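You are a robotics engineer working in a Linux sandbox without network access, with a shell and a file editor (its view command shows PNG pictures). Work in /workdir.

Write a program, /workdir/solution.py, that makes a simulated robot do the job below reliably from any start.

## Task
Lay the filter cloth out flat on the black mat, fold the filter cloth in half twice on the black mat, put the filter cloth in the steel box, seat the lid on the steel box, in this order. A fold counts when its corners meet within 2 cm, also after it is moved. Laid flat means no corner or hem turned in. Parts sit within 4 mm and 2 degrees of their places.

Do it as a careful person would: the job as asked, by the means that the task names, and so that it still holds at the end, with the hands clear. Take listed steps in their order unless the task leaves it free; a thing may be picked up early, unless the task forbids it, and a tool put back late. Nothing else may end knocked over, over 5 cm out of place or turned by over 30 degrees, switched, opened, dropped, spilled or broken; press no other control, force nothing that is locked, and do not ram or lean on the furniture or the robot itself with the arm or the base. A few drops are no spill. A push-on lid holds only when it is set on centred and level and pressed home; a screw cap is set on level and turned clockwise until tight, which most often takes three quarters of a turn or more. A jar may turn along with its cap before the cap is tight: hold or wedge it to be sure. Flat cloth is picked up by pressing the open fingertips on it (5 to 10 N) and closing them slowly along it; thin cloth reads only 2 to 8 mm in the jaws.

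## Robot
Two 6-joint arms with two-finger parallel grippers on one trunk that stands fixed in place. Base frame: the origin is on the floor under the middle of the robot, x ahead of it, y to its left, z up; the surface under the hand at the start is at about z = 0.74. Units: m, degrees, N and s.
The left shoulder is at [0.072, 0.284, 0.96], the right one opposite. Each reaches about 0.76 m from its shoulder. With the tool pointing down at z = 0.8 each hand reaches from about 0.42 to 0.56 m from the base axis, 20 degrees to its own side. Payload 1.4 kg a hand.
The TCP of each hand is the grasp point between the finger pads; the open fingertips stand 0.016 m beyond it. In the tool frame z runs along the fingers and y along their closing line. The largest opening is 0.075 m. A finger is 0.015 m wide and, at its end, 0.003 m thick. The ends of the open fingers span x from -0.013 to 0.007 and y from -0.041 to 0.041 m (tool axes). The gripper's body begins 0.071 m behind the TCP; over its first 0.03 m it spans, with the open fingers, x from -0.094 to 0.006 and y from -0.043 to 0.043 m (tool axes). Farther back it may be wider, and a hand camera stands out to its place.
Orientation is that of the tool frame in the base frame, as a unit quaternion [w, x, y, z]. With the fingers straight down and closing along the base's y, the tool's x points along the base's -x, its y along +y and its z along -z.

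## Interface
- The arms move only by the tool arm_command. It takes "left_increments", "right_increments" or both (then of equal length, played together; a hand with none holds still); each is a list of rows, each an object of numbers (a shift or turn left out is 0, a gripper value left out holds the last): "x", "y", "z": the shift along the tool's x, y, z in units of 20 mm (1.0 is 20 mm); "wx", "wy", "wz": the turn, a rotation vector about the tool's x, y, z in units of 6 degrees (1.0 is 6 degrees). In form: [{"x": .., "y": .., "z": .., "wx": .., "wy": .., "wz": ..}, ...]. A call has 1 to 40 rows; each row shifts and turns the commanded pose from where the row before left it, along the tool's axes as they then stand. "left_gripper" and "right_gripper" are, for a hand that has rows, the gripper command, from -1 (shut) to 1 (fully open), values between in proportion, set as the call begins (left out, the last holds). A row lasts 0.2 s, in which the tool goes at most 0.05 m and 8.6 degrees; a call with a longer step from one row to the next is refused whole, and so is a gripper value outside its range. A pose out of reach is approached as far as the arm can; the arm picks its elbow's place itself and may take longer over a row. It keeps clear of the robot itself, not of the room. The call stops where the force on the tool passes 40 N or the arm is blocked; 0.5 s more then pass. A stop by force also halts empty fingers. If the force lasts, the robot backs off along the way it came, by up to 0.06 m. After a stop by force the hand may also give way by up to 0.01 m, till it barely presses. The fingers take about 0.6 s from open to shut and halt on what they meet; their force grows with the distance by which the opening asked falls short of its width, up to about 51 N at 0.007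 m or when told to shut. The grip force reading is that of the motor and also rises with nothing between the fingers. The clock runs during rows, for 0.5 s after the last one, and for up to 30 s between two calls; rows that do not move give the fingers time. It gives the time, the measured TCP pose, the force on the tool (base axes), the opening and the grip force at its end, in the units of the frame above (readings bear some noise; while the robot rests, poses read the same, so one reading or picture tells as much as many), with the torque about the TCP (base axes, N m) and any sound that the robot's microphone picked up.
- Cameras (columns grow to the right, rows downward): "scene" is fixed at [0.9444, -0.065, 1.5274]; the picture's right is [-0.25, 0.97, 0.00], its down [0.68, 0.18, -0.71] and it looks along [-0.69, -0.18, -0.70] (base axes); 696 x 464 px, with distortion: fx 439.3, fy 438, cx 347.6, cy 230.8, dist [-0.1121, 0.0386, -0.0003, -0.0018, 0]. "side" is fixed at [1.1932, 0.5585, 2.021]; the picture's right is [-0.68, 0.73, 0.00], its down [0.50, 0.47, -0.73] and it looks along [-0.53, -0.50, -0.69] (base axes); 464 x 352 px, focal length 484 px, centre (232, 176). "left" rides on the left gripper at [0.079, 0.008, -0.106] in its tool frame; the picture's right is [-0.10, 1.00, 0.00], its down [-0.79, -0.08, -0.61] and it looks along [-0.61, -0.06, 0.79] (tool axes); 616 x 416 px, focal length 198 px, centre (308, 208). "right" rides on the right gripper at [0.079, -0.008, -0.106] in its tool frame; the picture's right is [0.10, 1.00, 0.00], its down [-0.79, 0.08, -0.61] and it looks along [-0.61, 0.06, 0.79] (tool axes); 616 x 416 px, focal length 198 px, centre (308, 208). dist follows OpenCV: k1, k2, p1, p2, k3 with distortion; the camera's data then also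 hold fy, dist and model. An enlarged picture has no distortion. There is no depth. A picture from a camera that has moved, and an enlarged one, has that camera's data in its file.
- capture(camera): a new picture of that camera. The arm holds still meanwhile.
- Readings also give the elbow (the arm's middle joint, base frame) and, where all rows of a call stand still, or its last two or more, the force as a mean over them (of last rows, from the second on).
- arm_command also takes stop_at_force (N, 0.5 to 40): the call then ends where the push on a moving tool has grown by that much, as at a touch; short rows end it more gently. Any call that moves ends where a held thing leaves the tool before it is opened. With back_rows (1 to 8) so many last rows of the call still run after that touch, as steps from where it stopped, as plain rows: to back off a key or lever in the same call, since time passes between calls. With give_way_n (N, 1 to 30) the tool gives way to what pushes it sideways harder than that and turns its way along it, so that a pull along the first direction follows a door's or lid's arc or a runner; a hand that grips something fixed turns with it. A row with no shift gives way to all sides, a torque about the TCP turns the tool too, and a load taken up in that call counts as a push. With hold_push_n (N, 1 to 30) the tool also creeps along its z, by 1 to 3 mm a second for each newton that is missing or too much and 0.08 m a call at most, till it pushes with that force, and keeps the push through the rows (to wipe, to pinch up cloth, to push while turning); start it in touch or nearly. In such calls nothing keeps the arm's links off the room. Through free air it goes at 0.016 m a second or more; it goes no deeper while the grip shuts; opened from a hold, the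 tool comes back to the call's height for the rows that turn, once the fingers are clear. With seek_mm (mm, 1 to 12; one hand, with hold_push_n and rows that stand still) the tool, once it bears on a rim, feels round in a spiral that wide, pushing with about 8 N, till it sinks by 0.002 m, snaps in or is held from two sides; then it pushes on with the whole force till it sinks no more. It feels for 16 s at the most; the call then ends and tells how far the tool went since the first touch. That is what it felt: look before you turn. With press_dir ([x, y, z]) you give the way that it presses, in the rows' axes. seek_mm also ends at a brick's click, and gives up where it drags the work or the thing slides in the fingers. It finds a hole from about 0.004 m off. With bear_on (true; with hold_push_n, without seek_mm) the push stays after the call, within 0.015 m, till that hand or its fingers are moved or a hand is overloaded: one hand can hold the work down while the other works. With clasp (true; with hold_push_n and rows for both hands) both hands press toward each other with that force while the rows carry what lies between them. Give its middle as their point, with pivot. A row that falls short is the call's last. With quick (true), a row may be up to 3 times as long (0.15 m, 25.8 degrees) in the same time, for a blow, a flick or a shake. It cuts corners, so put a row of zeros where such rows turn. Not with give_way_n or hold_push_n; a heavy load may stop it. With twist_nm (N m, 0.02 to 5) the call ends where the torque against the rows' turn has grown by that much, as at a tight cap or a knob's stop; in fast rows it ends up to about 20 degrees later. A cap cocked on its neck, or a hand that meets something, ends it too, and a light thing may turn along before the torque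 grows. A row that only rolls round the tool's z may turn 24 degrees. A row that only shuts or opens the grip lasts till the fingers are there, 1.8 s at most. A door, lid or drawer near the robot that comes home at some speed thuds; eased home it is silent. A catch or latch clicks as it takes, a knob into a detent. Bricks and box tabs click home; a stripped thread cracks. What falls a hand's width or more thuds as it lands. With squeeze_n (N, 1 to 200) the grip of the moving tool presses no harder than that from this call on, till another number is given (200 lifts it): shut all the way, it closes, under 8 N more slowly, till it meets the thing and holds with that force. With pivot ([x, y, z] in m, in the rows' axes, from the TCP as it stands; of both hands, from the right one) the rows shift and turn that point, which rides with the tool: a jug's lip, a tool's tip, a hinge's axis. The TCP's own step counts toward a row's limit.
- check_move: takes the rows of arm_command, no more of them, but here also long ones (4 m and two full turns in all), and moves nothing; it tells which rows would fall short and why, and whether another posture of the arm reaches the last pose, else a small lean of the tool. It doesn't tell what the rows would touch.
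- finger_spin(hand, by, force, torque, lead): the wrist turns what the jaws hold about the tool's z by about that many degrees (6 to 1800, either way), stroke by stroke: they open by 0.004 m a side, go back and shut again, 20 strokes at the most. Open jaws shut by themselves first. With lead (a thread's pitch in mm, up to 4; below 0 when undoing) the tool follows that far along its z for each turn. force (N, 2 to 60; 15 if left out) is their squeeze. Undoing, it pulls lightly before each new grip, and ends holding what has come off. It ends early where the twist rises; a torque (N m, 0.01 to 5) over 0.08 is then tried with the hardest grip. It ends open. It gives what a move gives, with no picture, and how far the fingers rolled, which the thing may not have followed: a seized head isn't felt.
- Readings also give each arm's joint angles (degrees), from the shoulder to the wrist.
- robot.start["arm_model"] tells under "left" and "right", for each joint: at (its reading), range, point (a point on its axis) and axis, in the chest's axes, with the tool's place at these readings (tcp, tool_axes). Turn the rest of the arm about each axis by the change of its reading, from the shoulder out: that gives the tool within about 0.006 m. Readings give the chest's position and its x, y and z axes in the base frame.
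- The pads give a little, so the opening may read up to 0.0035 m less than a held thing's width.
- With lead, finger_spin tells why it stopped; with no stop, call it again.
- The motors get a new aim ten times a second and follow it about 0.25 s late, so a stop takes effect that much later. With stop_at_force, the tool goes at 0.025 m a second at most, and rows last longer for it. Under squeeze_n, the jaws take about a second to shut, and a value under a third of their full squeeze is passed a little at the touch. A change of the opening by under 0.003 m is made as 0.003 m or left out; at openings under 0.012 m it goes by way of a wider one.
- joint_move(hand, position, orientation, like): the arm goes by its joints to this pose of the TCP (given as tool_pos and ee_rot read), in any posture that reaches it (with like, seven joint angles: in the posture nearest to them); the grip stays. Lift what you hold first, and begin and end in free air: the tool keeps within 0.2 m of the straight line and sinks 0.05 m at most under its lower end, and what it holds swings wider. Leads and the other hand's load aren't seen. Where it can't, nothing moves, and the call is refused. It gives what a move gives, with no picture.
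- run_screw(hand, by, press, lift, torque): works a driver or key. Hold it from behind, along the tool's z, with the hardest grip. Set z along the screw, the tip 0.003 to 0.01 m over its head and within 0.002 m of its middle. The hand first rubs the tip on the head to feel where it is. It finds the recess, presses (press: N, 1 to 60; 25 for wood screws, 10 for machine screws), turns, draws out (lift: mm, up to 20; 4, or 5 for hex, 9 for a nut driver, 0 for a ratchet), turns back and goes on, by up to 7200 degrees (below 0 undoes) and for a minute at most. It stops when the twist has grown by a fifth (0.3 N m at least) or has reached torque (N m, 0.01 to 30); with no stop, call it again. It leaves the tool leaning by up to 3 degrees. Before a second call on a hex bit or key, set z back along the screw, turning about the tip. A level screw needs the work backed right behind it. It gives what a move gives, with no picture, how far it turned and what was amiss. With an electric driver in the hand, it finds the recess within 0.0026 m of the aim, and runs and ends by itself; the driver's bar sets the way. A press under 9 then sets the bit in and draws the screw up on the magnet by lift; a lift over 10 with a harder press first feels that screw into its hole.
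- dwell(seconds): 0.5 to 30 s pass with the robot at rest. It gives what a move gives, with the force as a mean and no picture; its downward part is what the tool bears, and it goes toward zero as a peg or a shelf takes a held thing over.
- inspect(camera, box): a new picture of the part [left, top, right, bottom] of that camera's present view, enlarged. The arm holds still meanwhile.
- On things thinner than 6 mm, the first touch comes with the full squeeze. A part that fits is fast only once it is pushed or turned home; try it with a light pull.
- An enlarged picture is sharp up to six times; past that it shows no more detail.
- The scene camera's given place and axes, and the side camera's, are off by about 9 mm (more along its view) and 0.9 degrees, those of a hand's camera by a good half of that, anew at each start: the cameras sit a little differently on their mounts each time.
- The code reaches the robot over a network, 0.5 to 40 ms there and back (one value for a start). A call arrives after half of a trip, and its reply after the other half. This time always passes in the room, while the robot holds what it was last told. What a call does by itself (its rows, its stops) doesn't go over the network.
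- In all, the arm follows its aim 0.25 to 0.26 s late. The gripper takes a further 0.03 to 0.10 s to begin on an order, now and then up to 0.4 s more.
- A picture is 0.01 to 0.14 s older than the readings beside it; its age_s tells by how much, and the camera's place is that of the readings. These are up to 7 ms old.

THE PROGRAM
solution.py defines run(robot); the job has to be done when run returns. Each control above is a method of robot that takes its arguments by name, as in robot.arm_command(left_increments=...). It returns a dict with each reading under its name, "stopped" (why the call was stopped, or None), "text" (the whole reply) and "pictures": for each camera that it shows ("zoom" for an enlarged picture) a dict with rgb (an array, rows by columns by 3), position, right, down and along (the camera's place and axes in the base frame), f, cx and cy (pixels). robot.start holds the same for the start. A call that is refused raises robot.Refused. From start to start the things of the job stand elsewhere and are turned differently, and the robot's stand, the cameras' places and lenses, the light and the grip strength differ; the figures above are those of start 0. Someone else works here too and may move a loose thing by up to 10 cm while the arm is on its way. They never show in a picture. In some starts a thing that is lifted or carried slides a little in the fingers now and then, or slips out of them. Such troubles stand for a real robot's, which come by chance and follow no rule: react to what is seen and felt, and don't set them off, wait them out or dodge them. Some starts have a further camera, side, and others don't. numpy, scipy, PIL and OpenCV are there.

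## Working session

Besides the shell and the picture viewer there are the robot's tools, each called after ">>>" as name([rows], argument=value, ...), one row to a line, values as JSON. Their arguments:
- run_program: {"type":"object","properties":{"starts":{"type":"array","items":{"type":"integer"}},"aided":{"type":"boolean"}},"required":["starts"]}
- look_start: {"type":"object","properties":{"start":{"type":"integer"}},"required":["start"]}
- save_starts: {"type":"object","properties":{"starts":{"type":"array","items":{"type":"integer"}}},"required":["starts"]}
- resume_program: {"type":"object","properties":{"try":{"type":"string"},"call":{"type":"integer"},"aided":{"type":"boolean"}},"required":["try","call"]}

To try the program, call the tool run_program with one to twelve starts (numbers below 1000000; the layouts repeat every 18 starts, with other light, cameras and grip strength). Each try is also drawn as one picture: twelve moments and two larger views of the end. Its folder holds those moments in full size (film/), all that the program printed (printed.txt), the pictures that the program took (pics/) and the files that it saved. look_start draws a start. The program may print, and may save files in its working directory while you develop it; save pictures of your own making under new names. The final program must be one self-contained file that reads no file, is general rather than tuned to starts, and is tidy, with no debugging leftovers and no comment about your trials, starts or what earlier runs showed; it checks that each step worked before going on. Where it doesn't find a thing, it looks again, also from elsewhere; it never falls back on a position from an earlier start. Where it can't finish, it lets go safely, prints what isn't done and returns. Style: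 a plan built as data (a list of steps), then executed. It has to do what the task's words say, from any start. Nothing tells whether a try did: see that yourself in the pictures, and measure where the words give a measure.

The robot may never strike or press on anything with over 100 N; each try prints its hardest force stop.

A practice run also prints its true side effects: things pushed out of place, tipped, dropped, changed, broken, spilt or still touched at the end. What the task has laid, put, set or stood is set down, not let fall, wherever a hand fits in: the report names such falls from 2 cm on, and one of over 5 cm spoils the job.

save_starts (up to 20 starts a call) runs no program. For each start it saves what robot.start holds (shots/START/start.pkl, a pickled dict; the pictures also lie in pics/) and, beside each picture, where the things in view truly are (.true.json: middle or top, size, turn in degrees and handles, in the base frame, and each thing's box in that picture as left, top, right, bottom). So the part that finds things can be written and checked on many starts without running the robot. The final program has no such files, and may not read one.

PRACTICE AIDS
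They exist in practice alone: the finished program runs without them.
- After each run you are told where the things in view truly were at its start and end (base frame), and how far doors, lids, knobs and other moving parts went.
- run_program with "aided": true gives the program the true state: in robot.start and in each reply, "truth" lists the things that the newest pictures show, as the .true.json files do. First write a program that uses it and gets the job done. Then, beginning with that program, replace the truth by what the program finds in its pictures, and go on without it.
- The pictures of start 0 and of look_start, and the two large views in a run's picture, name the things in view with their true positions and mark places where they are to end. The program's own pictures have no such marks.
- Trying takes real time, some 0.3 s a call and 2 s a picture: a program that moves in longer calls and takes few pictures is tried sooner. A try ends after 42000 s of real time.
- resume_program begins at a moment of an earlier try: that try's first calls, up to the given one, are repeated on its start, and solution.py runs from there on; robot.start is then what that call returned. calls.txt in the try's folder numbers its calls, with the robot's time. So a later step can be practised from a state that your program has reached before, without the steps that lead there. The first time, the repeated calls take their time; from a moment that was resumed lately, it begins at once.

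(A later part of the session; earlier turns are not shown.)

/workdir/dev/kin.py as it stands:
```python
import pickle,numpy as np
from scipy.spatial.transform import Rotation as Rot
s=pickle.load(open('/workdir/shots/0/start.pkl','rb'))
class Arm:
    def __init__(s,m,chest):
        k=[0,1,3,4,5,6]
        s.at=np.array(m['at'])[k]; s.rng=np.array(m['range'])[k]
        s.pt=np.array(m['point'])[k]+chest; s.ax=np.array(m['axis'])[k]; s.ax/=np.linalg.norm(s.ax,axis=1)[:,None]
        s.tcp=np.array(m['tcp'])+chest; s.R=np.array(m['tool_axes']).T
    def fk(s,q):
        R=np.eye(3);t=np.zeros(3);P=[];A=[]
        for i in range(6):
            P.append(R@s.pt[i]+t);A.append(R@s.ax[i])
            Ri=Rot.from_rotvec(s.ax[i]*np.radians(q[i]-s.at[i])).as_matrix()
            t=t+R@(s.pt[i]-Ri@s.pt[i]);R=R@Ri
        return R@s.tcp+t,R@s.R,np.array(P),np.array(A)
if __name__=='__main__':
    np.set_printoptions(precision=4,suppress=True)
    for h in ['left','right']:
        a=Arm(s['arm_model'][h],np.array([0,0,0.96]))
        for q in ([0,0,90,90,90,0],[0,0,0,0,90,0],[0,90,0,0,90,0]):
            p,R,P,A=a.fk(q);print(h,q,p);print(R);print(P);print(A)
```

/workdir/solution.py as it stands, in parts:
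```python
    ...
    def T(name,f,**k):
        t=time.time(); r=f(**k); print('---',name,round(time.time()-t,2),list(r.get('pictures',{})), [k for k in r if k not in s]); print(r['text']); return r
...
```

View /workdir/dev/t.png

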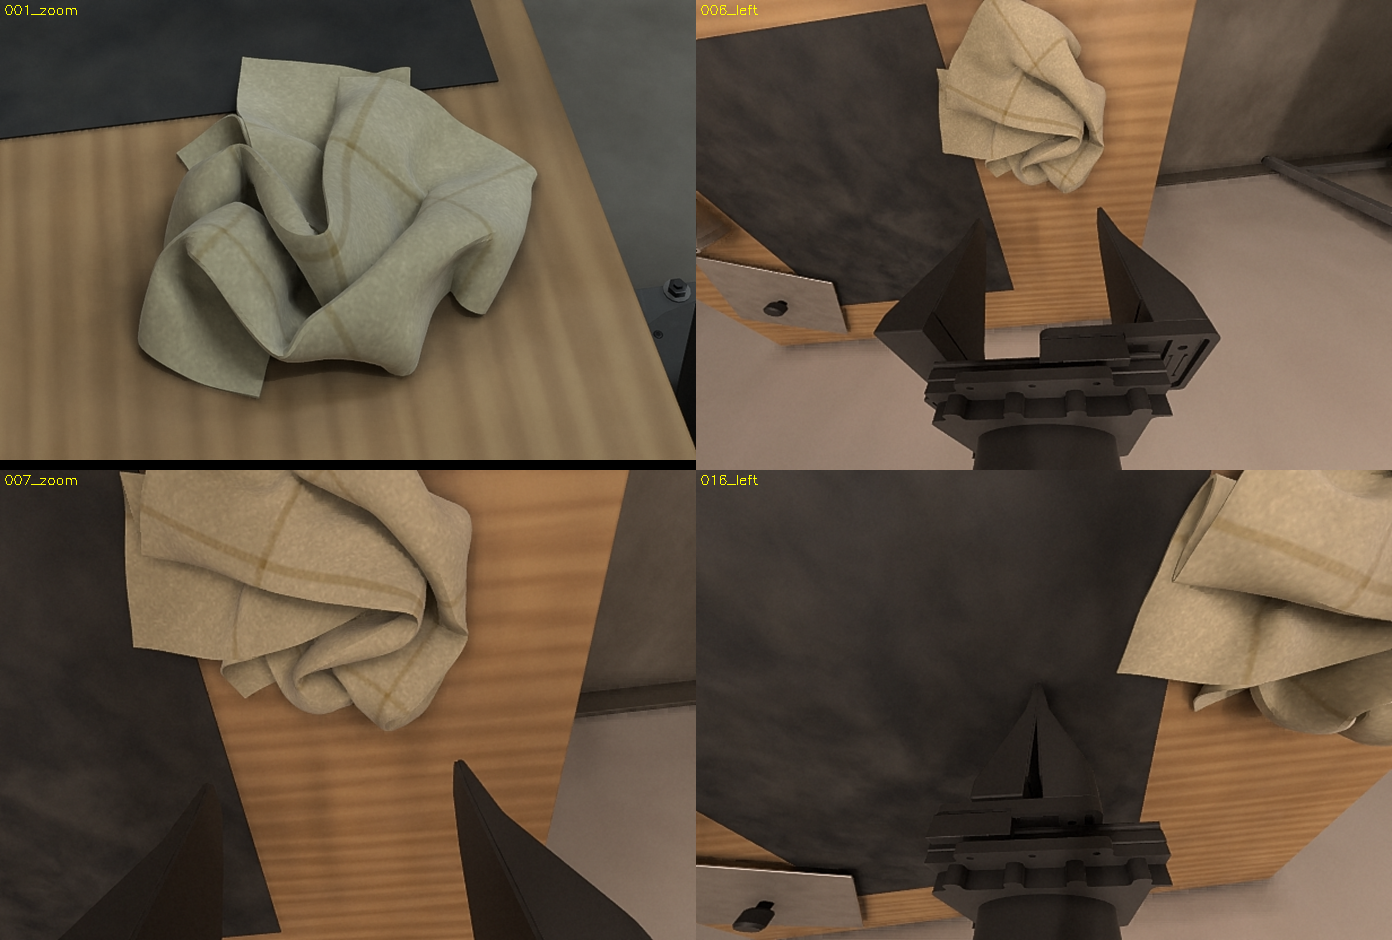

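```bash
cd /workdir; which gcc cc g++ clang tcc rustc go; cat > dev/base0.py <<'E'
import numpy as np, time, cv2, pickle
from scipy.spatial.transform import Rotation as Rot
np.set_printoptions(precision=4,suppress=True,linewidth=200)
def qR(q): return Rot.from_quat([q[1],q[2],q[3],q[0]]).as_matrix()
def rv(v): return Rot.from_rotvec(v).as_matrix()
DOWN=np.diag([-1.,1,-1])
BASE={'left':np.array([0.06,0.3]),'right':np.array([0.06,-0.3])}
def orient(h,p,tilt,roll):
    d=np.array(p[:2])-BASE[h]; az=np.arctan2(d[1],d[0])
    return rv([0,0,az])@rv([0,-np.radians(tilt),0])@rv([0,0,np.radians(roll)])@DOWN
def rows_to(p,R,p2,R2,n):
    rows=[]
    w=Rot.from_matrix(R.T@R2).as_rotvec()/n
    for i in range(n):
        d=R.T@(p2-p)/n/0.02
        ww=np.degrees(w)/6
        rows.append(dict(x=d[0],y=d[1],z=d[2],wx=ww[0],wy=ww[1],wz=ww[2]))
        R=R@Rot.from_rotvec(w).as_matrix()
    return [{k:float(v) for k,v in r.items()} for r in rows]
def nrows(p,R,p2,R2,v=0.04,w=8):
    return int(max(1,np.ceil(np.linalg.norm(p2-p)/v),np.ceil(np.degrees(Rot.from_matrix(R.T@R2).magnitude())/w)))
E
cat dev/base0.py > solution.py; cat >> solution.py <<'E'
def run(robot):
    s=robot.start
    mat=np.array([t for t in s['truth'] if t['name']=='black mat'][0]['top'])
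    rng=np.random.default_rng(1)
    cmd={h:(np.array(s[h+'_tool_pos']),qR(s[h+'_ee_rot'])) for h in BASE}
    log=[]
    for i in range(26):
        tg={}
        for h,sg in (('left',1),('right',-1)):
            if i%2==1:
                p=cmd[h][0]+rng.uniform(-1,1,3)*0.012; tg[h]=(p,cmd[h][1]); continue
            while True:
                p=np.array([rng.uniform(0.3,0.58),sg*rng.uniform(0.12,0.3)-0.03,rng.uniform(0.87,0.98)])
                r=np.linalg.norm(p[:2]-BASE[h]); tilt=rng.uniform(0,35)
                t=np.radians(tilt); j4=np.array([r+0.044*np.cos(t)-0.2403*np.sin(t)-0.02,p[2]+0.044*np.sin(t)+0.2403*np.cos(t)-0.96])
                if np.linalg.norm(j4)<0.47: break
            d=mat[:2]-p[:2]; e=p[:2]-BASE[h]
            roll=np.degrees(np.arctan2(d[1],d[0])-np.arctan2(e[1],e[0]))*rng.uniform(0,1.1)
            tg[h]=(p,orient(h,p,tilt,roll))
        n=max(nrows(*cmd[h],*tg[h]) for h in tg)
        r=robot.arm_command(**{h+'_increments':rows_to(*cmd[h],*tg[h],n)+[{}]*2 for h in tg})
        cmd=tg
        e=dict(cmd=cmd,r={k:v for k,v in r.items() if k!='pictures'})
        if 'reach' in r['text'] or r['stopped']: print(i,r['text'])
        e['pic']={h:robot.capture(camera=h)['pictures'][h] for h in BASE}
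        log.append(e)
    pickle.dump(dict(log=log,start=s),open('log.pkl','wb'))
E
```

```text
which: no gcc in (/usr/local/sbin:/usr/local/bin:/usr/sbin:/usr/bin:/sbin:/bin)
which: no cc in (/usr/local/sbin:/usr/local/bin:/usr/sbin:/usr/bin:/sbin:/bin)
which: no g++ in (/usr/local/sbin:/usr/local/bin:/usr/sbin:/usr/bin:/sbin:/bin)
which: no clang in (/usr/local/sbin:/usr/local/bin:/usr/sbin:/usr/bin:/sbin:/bin)
which: no tcc in (/usr/local/sbin:/usr/local/bin:/usr/sbin:/usr/bin:/sbin:/bin)
which: no rustc in (/usr/local/sbin:/usr/local/bin:/usr/sbin:/usr/bin:/sbin:/bin)
which: no go in (/usr/local/sbin:/usr/local/bin:/usr/sbin:/usr/bin:/sbin:/bin)
```

>>> run_program(starts=[3,7,14], aided=true)

```text
start 3: the program ran to its end; ended at 43 s after 78 calls; force stops 0; side effects: none; picture: runs/003_start3/film.png
truly, at the start (base frame, m): filter cloth middle [0.426, 0.22, 0.758], its own corners [[0.47, 0.3, 0.743], [0.491, 0.154, 0.742], [0.448, 0.093, 0.743], [0.374, 0.223, 0.744]], 27% lying open; black mat top [0.53, -0.07, 0.742], turned -90.0 degrees; cloth box top [0.43, -0.387, 0.744], turned -90.0 degrees; steel lid middle [0.705, -0.352, 0.758], turned -28.0 degrees; steel box middle [0.43, -0.387, 0.765], turned -90.0 degrees
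truly, at the end (base frame, m): filter cloth middle [0.426, 0.22, 0.758], its own corners [[0.47, 0.3, 0.743], [0.491, 0.154, 0.742], [0.448, 0.093, 0.743], [0.374, 0.223, 0.744]], 27% lying open; black mat top [0.53, -0.07, 0.742], turned -90.0 degrees; cloth box top [0.43, -0.387, 0.744], turned -90.0 degrees; steel lid middle [0.705, -0.352, 0.758], turned -28.0 degrees; steel box middle [0.43, -0.387, 0.765], turned -90.0 degrees

start 7: the program ran to its end; ended at 45 s after 78 calls; force stops 0; side effects: none; picture: runs/003_start7/film.png
truly, at the start (base frame, m): filter cloth middle [0.343, 0.367, 0.756], its own corners [[0.364, 0.458, 0.742], [0.421, 0.341, 0.741], [0.404, 0.249, 0.741], [0.205, 0.378, 0.741]], 30% lying open; black mat top [0.43, 0.03, 0.742], turned -90.0 degrees; cloth box top [0.33, -0.287, 0.744], turned -90.0 degrees; steel lid middle [0.623, -0.29, 0.757], turned -103.0 degrees; steel box middle [0.33, -0.287, 0.765], turned -90.0 degrees
truly, at the end (base frame, m): filter cloth middle [0.343, 0.367, 0.756], its own corners [[0.364, 0.458, 0.742], [0.421, 0.341, 0.741], [0.404, 0.249, 0.741], [0.205, 0.378, 0.741]], 30% lying open; black mat top [0.43, 0.03, 0.742], turned -90.0 degrees; cloth box top [0.33, -0.287, 0.744], turned -90.0 degrees; steel lid middle [0.623, -0.29, 0.757], turned -103.0 degrees; steel box middle [0.33, -0.287, 0.765], turned -90.0 degrees

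start 14: the program ran to its end; ended at 47 s after 78 calls; force stops 0; side effects: none; picture: runs/003_start14/film.png
truly, at the start (base frame, m): filter cloth middle [0.302, 0.295, 0.757], its own corners [[0.348, 0.389, 0.743], [0.377, 0.239, 0.759], [0.358, 0.192, 0.741], [0.203, 0.298, 0.741]], 29% lying open; black mat top [0.43, -0.07, 0.742], turned -90.0 degrees; cloth box top [0.33, -0.387, 0.744], turned -90.0 degrees; steel lid middle [0.608, -0.395, 0.757], turned 176.0 degrees; steel box middle [0.33, -0.387, 0.765], turned -90.0 degrees
truly, at the end (base frame, m): filter cloth middle [0.302, 0.295, 0.757], its own corners [[0.348, 0.389, 0.743], [0.377, 0.239, 0.759], [0.358, 0.192, 0.741], [0.203, 0.298, 0.741]], 29% lying open; black mat top [0.43, -0.07, 0.742], turned -90.0 degrees; cloth box top [0.33, -0.387, 0.744], turned -90.0 degrees; steel lid middle [0.608, -0.395, 0.757], turned 176.0 degrees; steel box middle [0.33, -0.387, 0.765], turned -90.0 degrees
```

```bash
cd /workdir; ls runs/*
```

```text
runs/002_start3:
calls.txt
film
film.png
pics
printed.txt
solution.py

runs/003_start14:
calls.txt
film
film.png
log.pkl
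pics
printed.txt
solution.py

runs/003_start3:
calls.txt
film
film.png
log.pkl
pics
printed.txt
solution.py

runs/003_start7:
calls.txt
film
film.png
log.pkl
pics
printed.txt
solution.py
```

```bash
cd /workdir; cat >> dev/kin.py <<'E'
def jac(a,q):
    p,R,P,A=a.fk(q)
    return p,R,np.vstack([np.cross(A,p-P).T,A.T])
def ik(a,p,R,q0):
    q=np.array(q0,float)
    for _ in range(60):
        p1,R1,J=jac(a,q)
        e=np.r_[p-p1,Rot.from_matrix(R@R1.T).as_rotvec()]
        if np.linalg.norm(e)<1e-6: break
        q+=np.clip(np.degrees(np.linalg.solve(J.T@J+1e-6*np.eye(6),J.T@e)),-10,10)
    return q
E
cat > dev/an1.py <<'E'
import sys; sys.path.insert(0,'dev')
from kin import *; from base0 import qR
np.set_printoptions(precision=2,suppress=True,linewidth=200)
for st in (3,7,14):
  D=pickle.load(open(f'runs/003_start{st}/log.pkl','rb'))
  for h in ('left','right'):
    a=Arm(D['start']['arm_model'][h],np.array([0,0,0.96]))
    E=[];TA=[];prev=None;DQ=[]
    for i,e in enumerate(D['log']):
        r=e['r']; q=np.array(r[h+'_joint angles'])[[0,1,3,4,5,6]]
        p,R,J=jac(a,q)
        q=ik(a,np.array(r[h+'_tool_pos']),qR(r[h+'_ee_rot']),q)
        qc=ik(a,*e['cmd'][h],q)
        tau=J.T@np.r_[r[h+'_mean force'],r[h+'_torque']]
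        if st==3 and h=='left' and prev is not None: print('fkerr',(p-r[h+'_tool_pos'])*1e3,'dcmd',qc-prev,'err',qc-q,'tau',tau,'perr',(e['cmd'][h][0]-p)*1e3)
        if prev is not None: DQ.append(qc-prev)
        prev=qc; E.append(qc-q);TA.append(tau)
    E=np.array(E);TA=np.array(TA);DQ=np.array(DQ)
    fit=np.array([np.polyfit(TA[:,j],E[:,j],1) for j in range(6)])
    print(st,h,'deg/Nm',fit[:,0],'off',fit[:,1],'res',np.array([np.std(E[:,j]-np.polyval(fit[j],TA[:,j])) for j in range(6)]))
    up=np.array([np.mean(E[1:][DQ[:,j]>4,j]) for j in range(6)]);dn=np.array([np.mean(E[1:][DQ[:,j]<-4,j]) for j in range(6)])
    print('    err up',up,'down',dn)
E
python3 dev/an1.py; grep -c reach runs/003*/printed.txt
```

```text
fkerr [0.15 0.31 0.47] dcmd [-0.32  1.6  -0.89 -0.72 -0.17 -0.27] err [-0.57  0.2   0.35 -1.69 -1.3  -0.92] tau [ 0.33 -0.14 -0.23 -0.05 -0.13  0.11] perr [ 4.45 -0.22 -1.2 ]
fkerr [0.47 0.1  0.1 ] dcmd [20.4   1.12 -9.1  31.99 -1.11  4.28] err [ 0.5   0.86 -0.79  1.02 -0.73  0.98] tau [-0.21  0.56  1.92  1.22  0.12  0.05] perr [-3.94 -4.53 -1.42]
fkerr [ 0.27  0.38 -0.11] dcmd [ 0.73  1.32  0.32 -1.64  0.12  0.73] err [ 0.6   0.94 -0.37 -0.76 -0.84  0.91] tau [-0.31  0.39  1.48  1.08  0.21 -0.02] perr [ 0.25 -7.98 -3.46]
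fkerr [-0.21 -0.33  0.01] dcmd [-19.75   0.7   -9.47 -14.17  -0.34  13.78] err [-0.35  0.85 -1.39 -0.82 -0.84  0.81] tau [ 0.19  0.59  2.13  1.58  0.02 -0.02] perr [ 9.68 -1.86  3.42]
fkerr [0.24 0.29 0.33] dcmd [ 0.81  0.36 -2.34  1.99  0.43  0.69] err [ 0.13  1.01 -1.29  1.05 -0.49  0.79] tau [-0.16  0.84  2.36  1.59  0.09 -0.09] perr [ 0.87 -3.55 -1.54]
fkerr [0.05 0.26 0.16] dcmd [  3.43 -25.85  25.13   5.28   0.16  -6.13] err [ 0.48 -0.74  0.38  1.64 -0.29 -0.94] tau [-0.17 -0.54 -1.59 -1.07  0.1   0.01] perr [-8.53 -0.83 -0.89]
fkerr [0.09 0.18 0.49] dcmd [-0.35  2.26 -0.57 -1.69 -0.16 -0.31] err [ 0.23  0.96 -0.21  0.06 -0.38 -0.72] tau [-0.05 -0.21  0.13  0.28  0.04  0.05] perr [ 0.07 -2.02 -4.05]
fkerr [-0.26  0.01 -0.33] dcmd [  9.68  46.74 -46.97   5.47   1.27 -51.11] err [ 0.19  1.63 -1.51  1.29  0.81 -1.02] tau [-0.43  0.99  2.36  1.7   0.03  0.34] perr [ 1.42  0.62 -5.69]
fkerr [0.13 0.19 0.07] dcmd [ 1.19  1.45 -3.36  1.95  0.45  1.1 ] err [ 0.1   1.93 -1.86  1.48  1.03  0.09] tau [-0.65  1.16  2.72  2.    0.1   0.31] perr [ 1.17  1.43 -7.13]
fkerr [ 0.06 -0.17  0.28] dcmd [  0.88 -11.44   3.8   23.65  -2.16  44.44] err [ 0.14 -1.83  1.06  1.1  -0.98  1.21] tau [ 0.06 -0.6  -2.21 -1.89  0.17 -0.16] perr [-10.12  -0.21   6.97]
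fkerr [ 0.13  0.39 -0.2 ] dcmd [-0.53 -1.2   0.93  0.27 -0.06 -0.52] err [-0.15 -1.67  0.81  1.18 -1.04  0.41] tau [ 0.09 -0.63 -2.21 -1.87  0.09 -0.12] perr [-8.56  1.03  7.34]
fkerr [ 0.19 -0.3  -0.18] dcmd [ -9.49 -10.32  15.03  -2.96   0.07  -3.18] err [-0.27 -1.13  0.06 -0.55 -0.92 -0.61] tau [ 0.24 -0.63 -1.98 -1.32 -0.03 -0.04] perr [ 2.   -1.04  5.35]
fkerr [-0.17 -0.53 -0.4 ] dcmd [ 0.27  1.37 -1.5   0.13  0.02  0.27] err [-0.04  0.07 -1.29 -0.51 -0.9  -0.39] tau [-0.05  0.64  1.24  0.69 -0.    0.08] perr [ 7.59 -3.75  4.63]
fkerr [0.35 0.1  0.02] dcmd [ 13.75  -6.9   19.21 -27.95   1.15 -10.35] err [ 0.23 -1.19  0.37 -1.17  0.26 -1.03] tau [-0.   -0.34 -1.88 -1.36 -0.02 -0.05] perr [ 3.52 -2.25  6.11]
fkerr [ 0.08  0.04 -0.28] dcmd [-0.38  1.54  0.57 -2.12 -0.13 -0.36] err [-0.05  0.2   0.77 -1.2   0.09 -0.78] tau [ 0.12 -0.67 -1.24 -0.61 -0.06  0.  ] perr [ 1.04  0.61 -3.63]
fkerr [ 0.09  0.32 -0.25] dcmd [-14.67   0.03  -0.03  -6.69   0.74  -4.59] err [-0.35  0.08  0.12 -1.38  0.64 -0.91] tau [ 0.34 -0.22 -0.28 -0.04 -0.2   0.09] perr [5.81 3.1  1.3 ]
fkerr [-0.17  0.   -0.27] dcmd [-0.54 -1.5   3.64 -2.16 -0.24 -0.48] err [-0.6  -1.29  0.89 -1.21  0.26 -0.97] tau [ 0.45 -0.48 -1.61 -1.01 -0.24  0.03] perr [2.75 4.82 5.33]
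fkerr [ 0.14  0.21 -0.14] dcmd [-3.56 -6.41 -3.9  12.97  0.25  0.64] err [-0.52 -1.03 -1.62  1.62  0.48 -0.19] tau [ 0.18  1.09  1.1   0.21 -0.25  0.05] perr [ 2.48  4.03 13.22]
fkerr [ 0.14 -0.12  0.26] dcmd [ 0.39  1.3  -2.2   0.91  0.16  0.35] err [-0.15  0.18 -1.48  1.49  0.61  0.14] tau [ 0.08  0.85  1.58  0.76 -0.11  0.03] perr [1.28 2.5  5.31]
fkerr [-0.16 -0.03 -0.3 ] dcmd [18.17 -5.13 -4.93 24.27 -1.67 17.24] err [-0.17 -1.45 -1.08  1.08 -0.66  0.64] tau [-0.06  0.75  0.69 -0.13  0.07 -0.09] perr [-0.85 -1.22 11.28]
fkerr [-0.08  0.19 -0.05] dcmd [-1.24  1.09 -0.36 -0.74 -0.22 -1.22] err [-0.65 -0.51 -0.84  0.24 -0.85 -0.44] tau [ 0.02  0.68  0.97  0.26 -0.04  0.1 ] perr [ 2.81 -0.52  5.83]
fkerr [ 0.13  0.03 -0.08] dcmd [ -5.    23.62  -8.48 -12.93   0.15  -7.42] err [-0.36  0.87 -0.54 -1.34 -0.88 -0.88] tau [ 0.22  0.85  2.12  1.45 -0.13  0.21] perr [ 7.09 -2.75 -3.38]
fkerr [ 0.36 -0.    0.38] dcmd [ 0.56  0.5  -2.33  1.84  0.08  0.55] err [ 0.02  1.23 -1.01  0.72 -0.71 -0.3 ] tau [-0.26  0.89  2.27  1.51  0.14  0.11] perr [-0.2  -2.22 -3.85]
fkerr [-0.07  0.14 -0.49] dcmd [-12.81  -7.22   2.24  -8.65  -0.37  20.98] err [-0.39 -1.58  0.72 -1.46 -1.03  0.63] tau [ 0.22 -0.51 -1.81 -1.32 -0.02 -0.04] perr [ 3.37 -1.53  8.21]
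fkerr [ 0.02 -0.09  0.2 ] dcmd [ 0.2  -1.4   3.83 -2.43  0.07  0.18] err [-0.24 -1.85  1.2  -1.54 -0.87  0.75] tau [ 0.08 -0.35 -1.93 -1.49  0.03 -0.06] perr [ 1.38 -1.66  6.77]
3 left deg/Nm [-1.01  1.13 -0.51  0.28 -1.7  -3.09] off [-0.08 -0.39 -0.18 -0.08 -0.43 -0.04] res [0.23 0.9  0.43 1.17 0.66 0.67]
    err up [0.19 1.25 0.27 1.29  nan 0.85] down [-0.35 -1.28 -1.06 -1.23   nan -0.95]
3 right deg/Nm [-1.39  0.67 -0.58  0.1  -1.8  -2.44] off [-0.15  0.38 -0.19 -0.06 -0.13 -0.11] res [0.23 1.07 0.39 1.09 0.79 0.65]
    err up [0.36 1.44 0.67 1.16  nan 0.68] down [-0.39 -0.98 -1.32 -1.21   nan -0.89]
7 left deg/Nm [-0.7   0.98 -0.62  0.35 -1.27 -1.59] off [ 0.03 -0.47 -0.25 -0.04 -0.27  0.14] res [0.31 0.97 0.49 1.02 0.75 0.58]
    err up [0.29 1.26 1.1  1.2   nan 0.79] down [-0.26 -1.38 -1.45 -1.13   nan -0.55]
7 right deg/Nm [-1.22  0.73 -0.71  0.3  -0.33 -2.3 ] off [-0.    0.05 -0.01 -0.06 -0.28 -0.  ] res [0.27 1.02 0.46 1.16 0.69 0.81]
    err up [0.51 1.27 1.05 1.28 0.8  1.12] down [-0.48 -1.22 -1.43 -1.2    nan -0.95]
14 left deg/Nm [-0.67  0.75 -0.63  0.29 -3.31 -2.19] off [ 0.01 -0.23 -0.08 -0.34 -0.28  0.14] res [0.19 1.1  0.27 1.16 0.68 0.65]
    err up [0.36 1.28 1.07 1.05  nan 0.88] down [-0.23 -1.41 -1.3  -1.46   nan -0.84]
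14 right deg/Nm [-1.11  0.61 -0.6   0.23 -1.02 -1.21] off [-0.12 -0.12  0.09 -0.21 -0.18 -0.12] res [0.24 1.16 0.34 0.99 0.84 0.76]
    err up [0.42 1.11 0.92 0.88 1.22 0.71] down [-0.52 -1.46 -0.95 -1.35   nan -0.98]
runs/003_start14/printed.txt:0
runs/003_start3/printed.txt:0
runs/003_start7/printed.txt:0
numpy/_core/fromnumeric.py:3860: RuntimeWarning: Mean of empty slice.
  return _methods._mean(a, axis=axis, dtype=dtype,
numpy/_core/_methods.py:144: RuntimeWarning: invalid value encountered in scalar divide
  ret = ret.dtype.type(ret / rcount)
```

```bash
cd /workdir; cat > dev/vis0.py <<'E'
import numpy as np,cv2
def proj(c,P):
    P=np.atleast_2d(P)-c['position']; x=P@c['right'];y=P@c['down'];z=P@c['along']
    z=np.maximum(z,1e-3);x=x/z;y=y/z
    if 'dist' in c:
        k1,k2,p1,p2,k3=c['dist'];r2=x*x+y*y;g=1+k1*r2+k2*r2*r2+k3*r2**3
        x,y=x*g+2*p1*x*y+p2*(r2+2*x*x),y*g+p1*(r2+2*y*y)+2*p2*x*y
    return np.c_[c['cx']+c['f']*x,c['cy']+c.get('fy',c['f'])*y]
def rect(c,size,yaw,z):
    a=np.radians(yaw);u=np.array([np.cos(a),np.sin(a),0]);v=np.array([-np.sin(a),np.cos(a),0]);c=np.array([c[0],c[1],z])
    return np.array([c+i*u*size[0]/2+j*v*size[1]/2 for i,j in((1,1),(-1,1),(-1,-1),(1,-1))])
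def draw(im,c,P,col):
    for i in range(len(P)):
        Q=np.linspace(P[i],P[(i+1)%len(P)],30);Q=Q[(Q-c['position'])@c['along']>0.02]
        if len(Q)>1: cv2.polylines(im,[np.round(proj(c,Q)*16).astype(np.int32)],False,col,1,cv2.LINE_AA,4)
E
cat > dev/an2.py <<'E'
import sys,pickle; sys.path.insert(0,'dev')
from vis0 import *
ims=[]
for st,i,h in((3,2,'left'),(3,8,'right'),(7,4,'left'),(7,10,'right'),(14,14,'left'),(14,20,'right')):
    D=pickle.load(open(f'runs/003_start{st}/log.pkl','rb'));T={t['name']:t for t in D['start']['truth']}
    c=D['log'][i]['pic'][h];im=c['rgb'][:,:,::-1].copy()
    m=T['black mat'];draw(im,c,rect(m['top'],m['size'],m['yaw'],.742),(0,255,0))
    m=T['steel box'];draw(im,c,rect(m['centre'],m['size'],m['yaw'],.79),(0,255,255))
    m=T['steel lid'];draw(im,c,rect(m['centre'],m['size'],m['yaw'],.752),(255,255,0))
    ims.append(im)
cv2.imwrite('dev/t.png',np.vstack([np.hstack(ims[k:k+2]) for k in (0,2,4)]))
E
python3 dev/an2.py
```

```text
(no output)
```

View /workdir/dev/t.png

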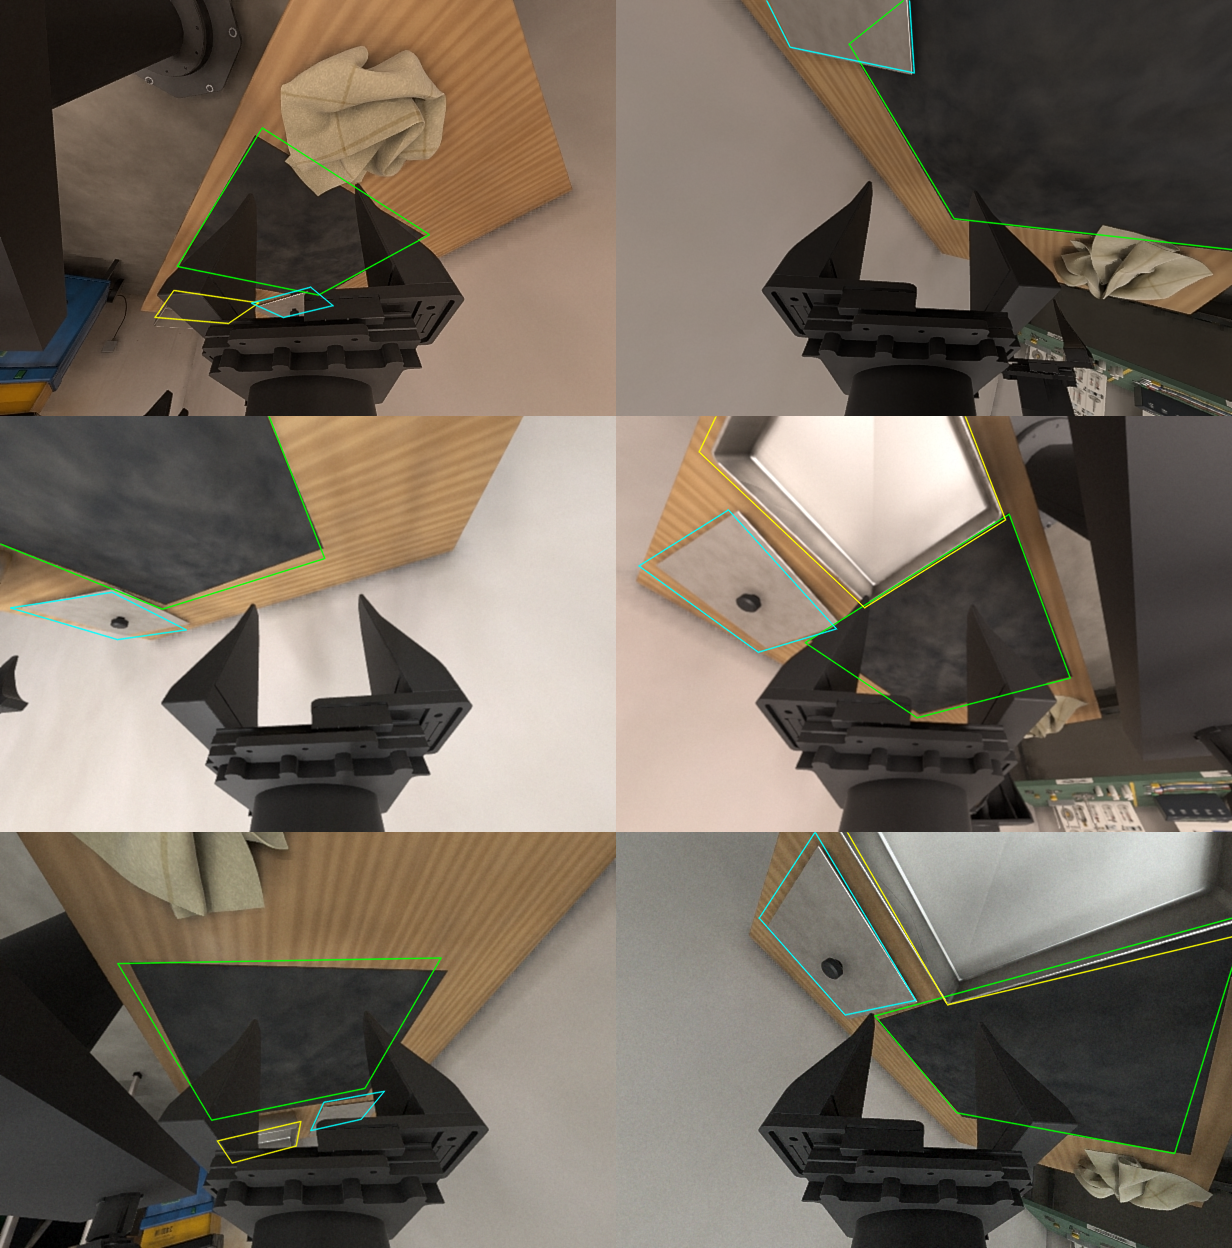

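```bash
cd /workdir; cat > dev/an3.py <<'E'
import sys,pickle,json; sys.path.insert(0,'dev')
from vis0 import *
# top-down rectified views in the mat frame, scene camera
ims=[]
for st in (1,2,4,5,12,17):
    s=pickle.load(open(f'shots/{st}/start.pkl','rb'));T={t['name']:t for t in json.load(open(f'shots/{st}/pics/000_scene.true.json'))['things']}
    m=T['black mat']['top'];c=s['pictures']['scene']
    X,Y=np.meshgrid(np.arange(0.45,-0.35,-0.002),np.arange(0.6,-0.6,-0.002),indexing='ij')
    uv=proj(c,np.c_[X.ravel()+m[0],Y.ravel()+m[1],np.full(X.size,.741)]).reshape(*X.shape,2).astype(np.float32)
    im=cv2.remap(c['rgb'][:,:,::-1],uv[...,0],uv[...,1],cv2.INTER_LINEAR)
    for x in np.arange(-.3,.41,.1): cv2.line(im,(0,round((.45-x)/.002)),(8,round((.45-x)/.002)),(0,255,0))
    for y in np.arange(-.5,.51,.1): cv2.line(im,(round((.6-y)/.002),0),(round((.6-y)/.002),8),(0,255,0))
    ims.append(im)
cv2.imwrite('dev/t.png',np.vstack([np.hstack(ims[k:k+2]) for k in (0,2,4)]))
E
python3 dev/an3.py
```

```text
(no output)
```

View /workdir/dev/t.png

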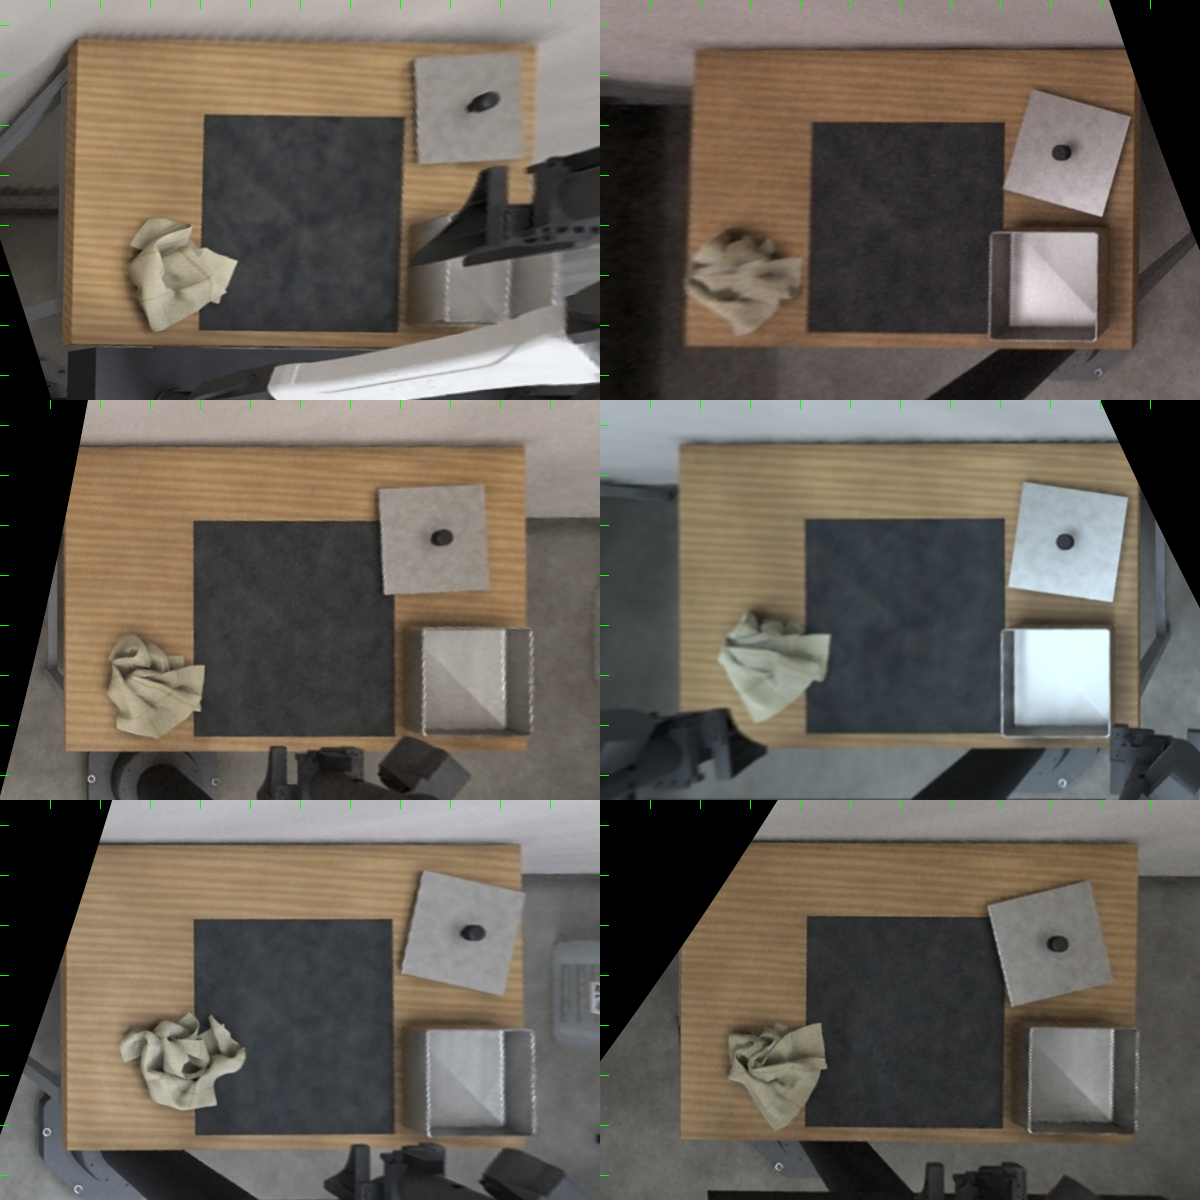

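```bash
cd /workdir; cat > dev/an4.py <<'E'
import sys,pickle; sys.path.insert(0,'dev')
from vis0 import *; from kin import *; from base0 import qR,rv
from scipy.optimize import least_squares
from scipy.ndimage import map_coordinates
np.set_printoptions(precision=2,suppress=True,linewidth=200)
def moved(c,x):
    R=rv(x[3:6]);d=dict(c);d['position']=c['position']+x[:3]
    for k in('right','down','along'): d[k]=R@c[k]
    return d
def edges(c,feat,segs,span):
    out=[]
    for si,(A,B,kind) in enumerate(segs):
        t=np.linspace(.04,.96,50)[:,None];P=A+(B-A)*t
        ok=(P-c['position'])@c['along']>0.05;P=P[ok]
        if not len(P): continue
        uv=proj(c,P);tn=proj(c,P+(B-A)*1e-3)-uv;tn/=np.linalg.norm(tn,axis=1)[:,None];n=np.c_[-tn[:,1],tn[:,0]]
        inw=np.cross([0,0,1],B-A)*1e-3
        sg=np.sign(((proj(c,P+inw)-uv)*n).sum(1));n*=sg[:,None]*(1 if kind=='table' else -1)   # n points to the wood
        s=np.arange(-span-4,span+4.1,.5)
        for p,u,nn in zip(P,uv,n):
            Q=u+s[:,None]*nn
            if Q.min()<1 or Q[:,0].max()>614 or Q[:,1].max()>414: continue
            v=map_coordinates(feat,[Q[:,1]-.5,Q[:,0]-.5],order=1)
            w=map_coordinates(c['wood'],[Q[:,1]-.5,Q[:,0]-.5],order=1)
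            g=v[2:]-v[:-2];g[:7]=0;g[-7:]=0
            k=np.argmax(g*((np.roll(w,-6)-np.roll(w,6))[1:-1]>.6))+1
            if k<8 or k>len(s)-9 or w[k+6]<.8 or w[k-6]>.2: continue
            lo,hi=v[k-6],v[k+6]
            off=np.sum((hi-v[k-6:k+7])/(hi-lo))-.5
            out.append((si,p,u+nn*(s[k-6]+off*.5),nn))
    return out
res={}
for st in (3,7,14):
    D=pickle.load(open(f'runs/003_start{st}/log.pkl','rb'));T={t['name']:t for t in D['start']['truth']}
    m=np.array(T['black mat']['top'])
    M=rect(m,(.43,.4),0,.742);Tb=rect(m+[.055,0,0],(.6,.92),0,.74)
    segs=[(M[i],M[(i+1)%4],'mat') for i in range(4)]+[(Tb[i],Tb[(i+1)%4],'table') for i in range(4)]
    for h in('left','right'):
        for i,e in enumerate(D['log']):
            c=dict(e['pic'][h]);rgb=cv2.GaussianBlur(c['rgb'].astype(np.float32),(0,0),.7)
            feat=rgb[...,0]-rgb[...,2];L=np.log(rgb+8);ch=L[...,0]-L[...,2]
            g=ch[330:400,270:350].mean();c['wood']=((ch-g>.5)&(L[...,0]-L[...,1]-(L[330:400,270:350,0]-L[330:400,270:350,1]).mean()>.17)).astype(np.float32)
            x=np.zeros(6)
            for span in(18,8,4):
                E=edges(moved(c,x),feat,segs,span)
                if len(E)<20: break
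                P=np.array([a[1] for a in E]);U=np.array([a[2] for a in E]);N=np.array([a[3] for a in E]);S=np.array([a[0] for a in E])
                f=lambda x:np.r_[((proj(moved(c,x),P)-U)*N).sum(1),x[:3]/.02,x[3:]/.1]
                r=least_squares(f,x,loss='cauchy',f_scale=span/8);x=r.x
            res[st,h,i]=dict(P=P,U=U,N=N,S=S,x=x,res=r.fun[:-6],sd=np.sqrt(np.diag(np.linalg.inv(r.jac.T@r.jac)))*.5)
    for si in range(8):
        print(st,'seg',si,np.median(np.concatenate([v['res'][v['S']==si] for k,v in res.items() if k[0]==st])).round(2),end='; ')
    print()
pickle.dump(res,open('dev/calres.pkl','wb'))
for k,v in res.items():
    if k[0]==7 and k[2]<14: print(k,v['x'][:3]*1e3,np.degrees(v['x'][3:]),'sd',v['sd'][:3]*1e3,len(v['P']),np.median(abs(v['res'])).round(2))
E
python3 dev/an4.py
```

```text
3 seg 0 -0.05; 3 seg 1 0.12; 3 seg 2 0.01; 3 seg 3 0.02; 3 seg 4 -0.03; 3 seg 5 0.29; 3 seg 6 -0.0; 3 seg 7 0.1; 
7 seg 0 -0.02; 7 seg 1 -0.11; 7 seg 2 -0.03; 7 seg 3 0.1; 7 seg 4 -0.04; 7 seg 5 -0.15; 7 seg 6 0.03; 7 seg 7 0.1; 
14 seg 0 -0.09; 14 seg 1 0.02; 14 seg 2 -0.02; 14 seg 3 0.08; 14 seg 4 -0.04; 14 seg 5 -0.02; 14 seg 6 -0.02; 14 seg 7 0.16; 
(7, 'left', 0) [-5.14 -1.92 16.07] [ 0.94 -1.02 -0.54] sd [1.97 2.4  1.69] 54 0.22
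(7, 'left', 1) [-5.83 -2.58 16.24] [ 0.86 -1.1  -0.45] sd [1.97 2.38 1.56] 44 0.2
(7, 'left', 2) [-1.52  1.05  1.29] [-0.59 -2.42 -1.44] sd [1.38 0.52 1.31] 92 0.19
(7, 'left', 3) [-3.05  1.93 -0.13] [-0.72 -2.54 -1.44] sd [1.12 0.51 1.09] 86 0.12
(7, 'left', 4) [-0.79 -6.3  13.27] [ 1.54 -0.98 -0.26] sd [1.56 1.27 0.91] 76 0.32
(7, 'left', 5) [ 0.3  -5.82 13.54] [ 1.66 -0.94  0.2 ] sd [1.36 1.25 0.83] 78 0.28
(7, 'left', 6) [-5.83  0.07  9.3 ] [ 0.83 -2.37 -0.99] sd [2.23 0.99 0.97] 73 0.2
(7, 'left', 7) [-5.27 -0.14 10.2 ] [ 0.86 -2.31 -0.98] sd [2.25 1.02 1.16] 74 0.18
(7, 'left', 8) [0. 0. 0.] [0. 0. 0.] sd [2.25 1.02 1.16] 74 0.18
(7, 'left', 9) [0. 0. 0.] [0. 0. 0.] sd [2.25 1.02 1.16] 74 0.18
(7, 'left', 10) [10.35 -3.65  6.83] [-0.17 -0.67 -1.68] sd [1.75 1.17 1.32] 65 0.16
(7, 'left', 11) [10.47 -3.66  7.13] [-0.12 -0.7  -1.67] sd [1.78 1.45 1.37] 77 0.21
(7, 'left', 12) [ 3.24 -7.12 13.93] [ 0.5  -0.73 -0.76] sd [1.3  1.23 1.05] 92 0.32
(7, 'left', 13) [-3.36 -3.29  7.46] [ 0.49 -2.31 -1.63] sd [1.15 0.61 0.59] 91 0.23
(7, 'right', 0) [0.97 3.21 1.53] [ 0.39 -0.43 -0.64] sd [1.79 0.86 0.85] 83 0.22
(7, 'right', 1) [2.93 3.5  2.3 ] [ 0.39 -0.24 -0.16] sd [2.2  0.83 0.93] 80 0.25
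(7, 'right', 2) [-9.24 -2.6   2.84] [ 0.32 -0.62 -0.97] sd [2.78 1.74 2.14] 65 0.31
(7, 'right', 3) [-5.06 -8.75  4.46] [ 0.51 -0.19 -0.7 ] sd [1.94 3.39 1.48] 62 0.22
(7, 'right', 4) [-0.46  3.14  6.9 ] [-0.94  0.03  0.22] sd [2.48 1.02 0.97] 42 0.44
(7, 'right', 5) [-5.05  1.03  4.69] [-0.24 -0.41 -0.38] sd [2.36 0.83 0.84] 40 0.32
(7, 'right', 6) [ 0.63 -4.12  1.03] [ 0.31  0.37 -0.74] sd [1.47 1.04 1.46] 25 0.14
(7, 'right', 7) [2.03 0.97 0.49] [ 0.16  0.59 -0.84] sd [1.8  1.14 0.63] 26 0.13
(7, 'right', 8) [-3.74 -2.3   6.03] [2.49 0.2  1.08] sd [2.27 7.58 5.64] 41 0.18
(7, 'right', 9) [   8.73 -166.88    0.79] [6.68 1.77 3.05] sd [ 3.15 11.82  9.68] 27 0.81
(7, 'right', 10) [-6.14  1.19  1.08] [ 0.05 -1.08 -0.81] sd [0.55 0.96 0.81] 97 0.17
(7, 'right', 11) [-6.36  1.42  0.92] [ 0.05 -1.12 -0.8 ] sd [0.59 0.99 0.85] 98 0.19
(7, 'right', 12) [-0.26 -0.7   6.08] [ 0.17  0.09 -0.47] sd [3.5  0.66 1.49] 66 0.21
(7, 'right', 13) [ 0.13 -0.27  7.77] [-0.11  0.08 -0.37] sd [5.25 1.83 1.82] 39 0.22
```

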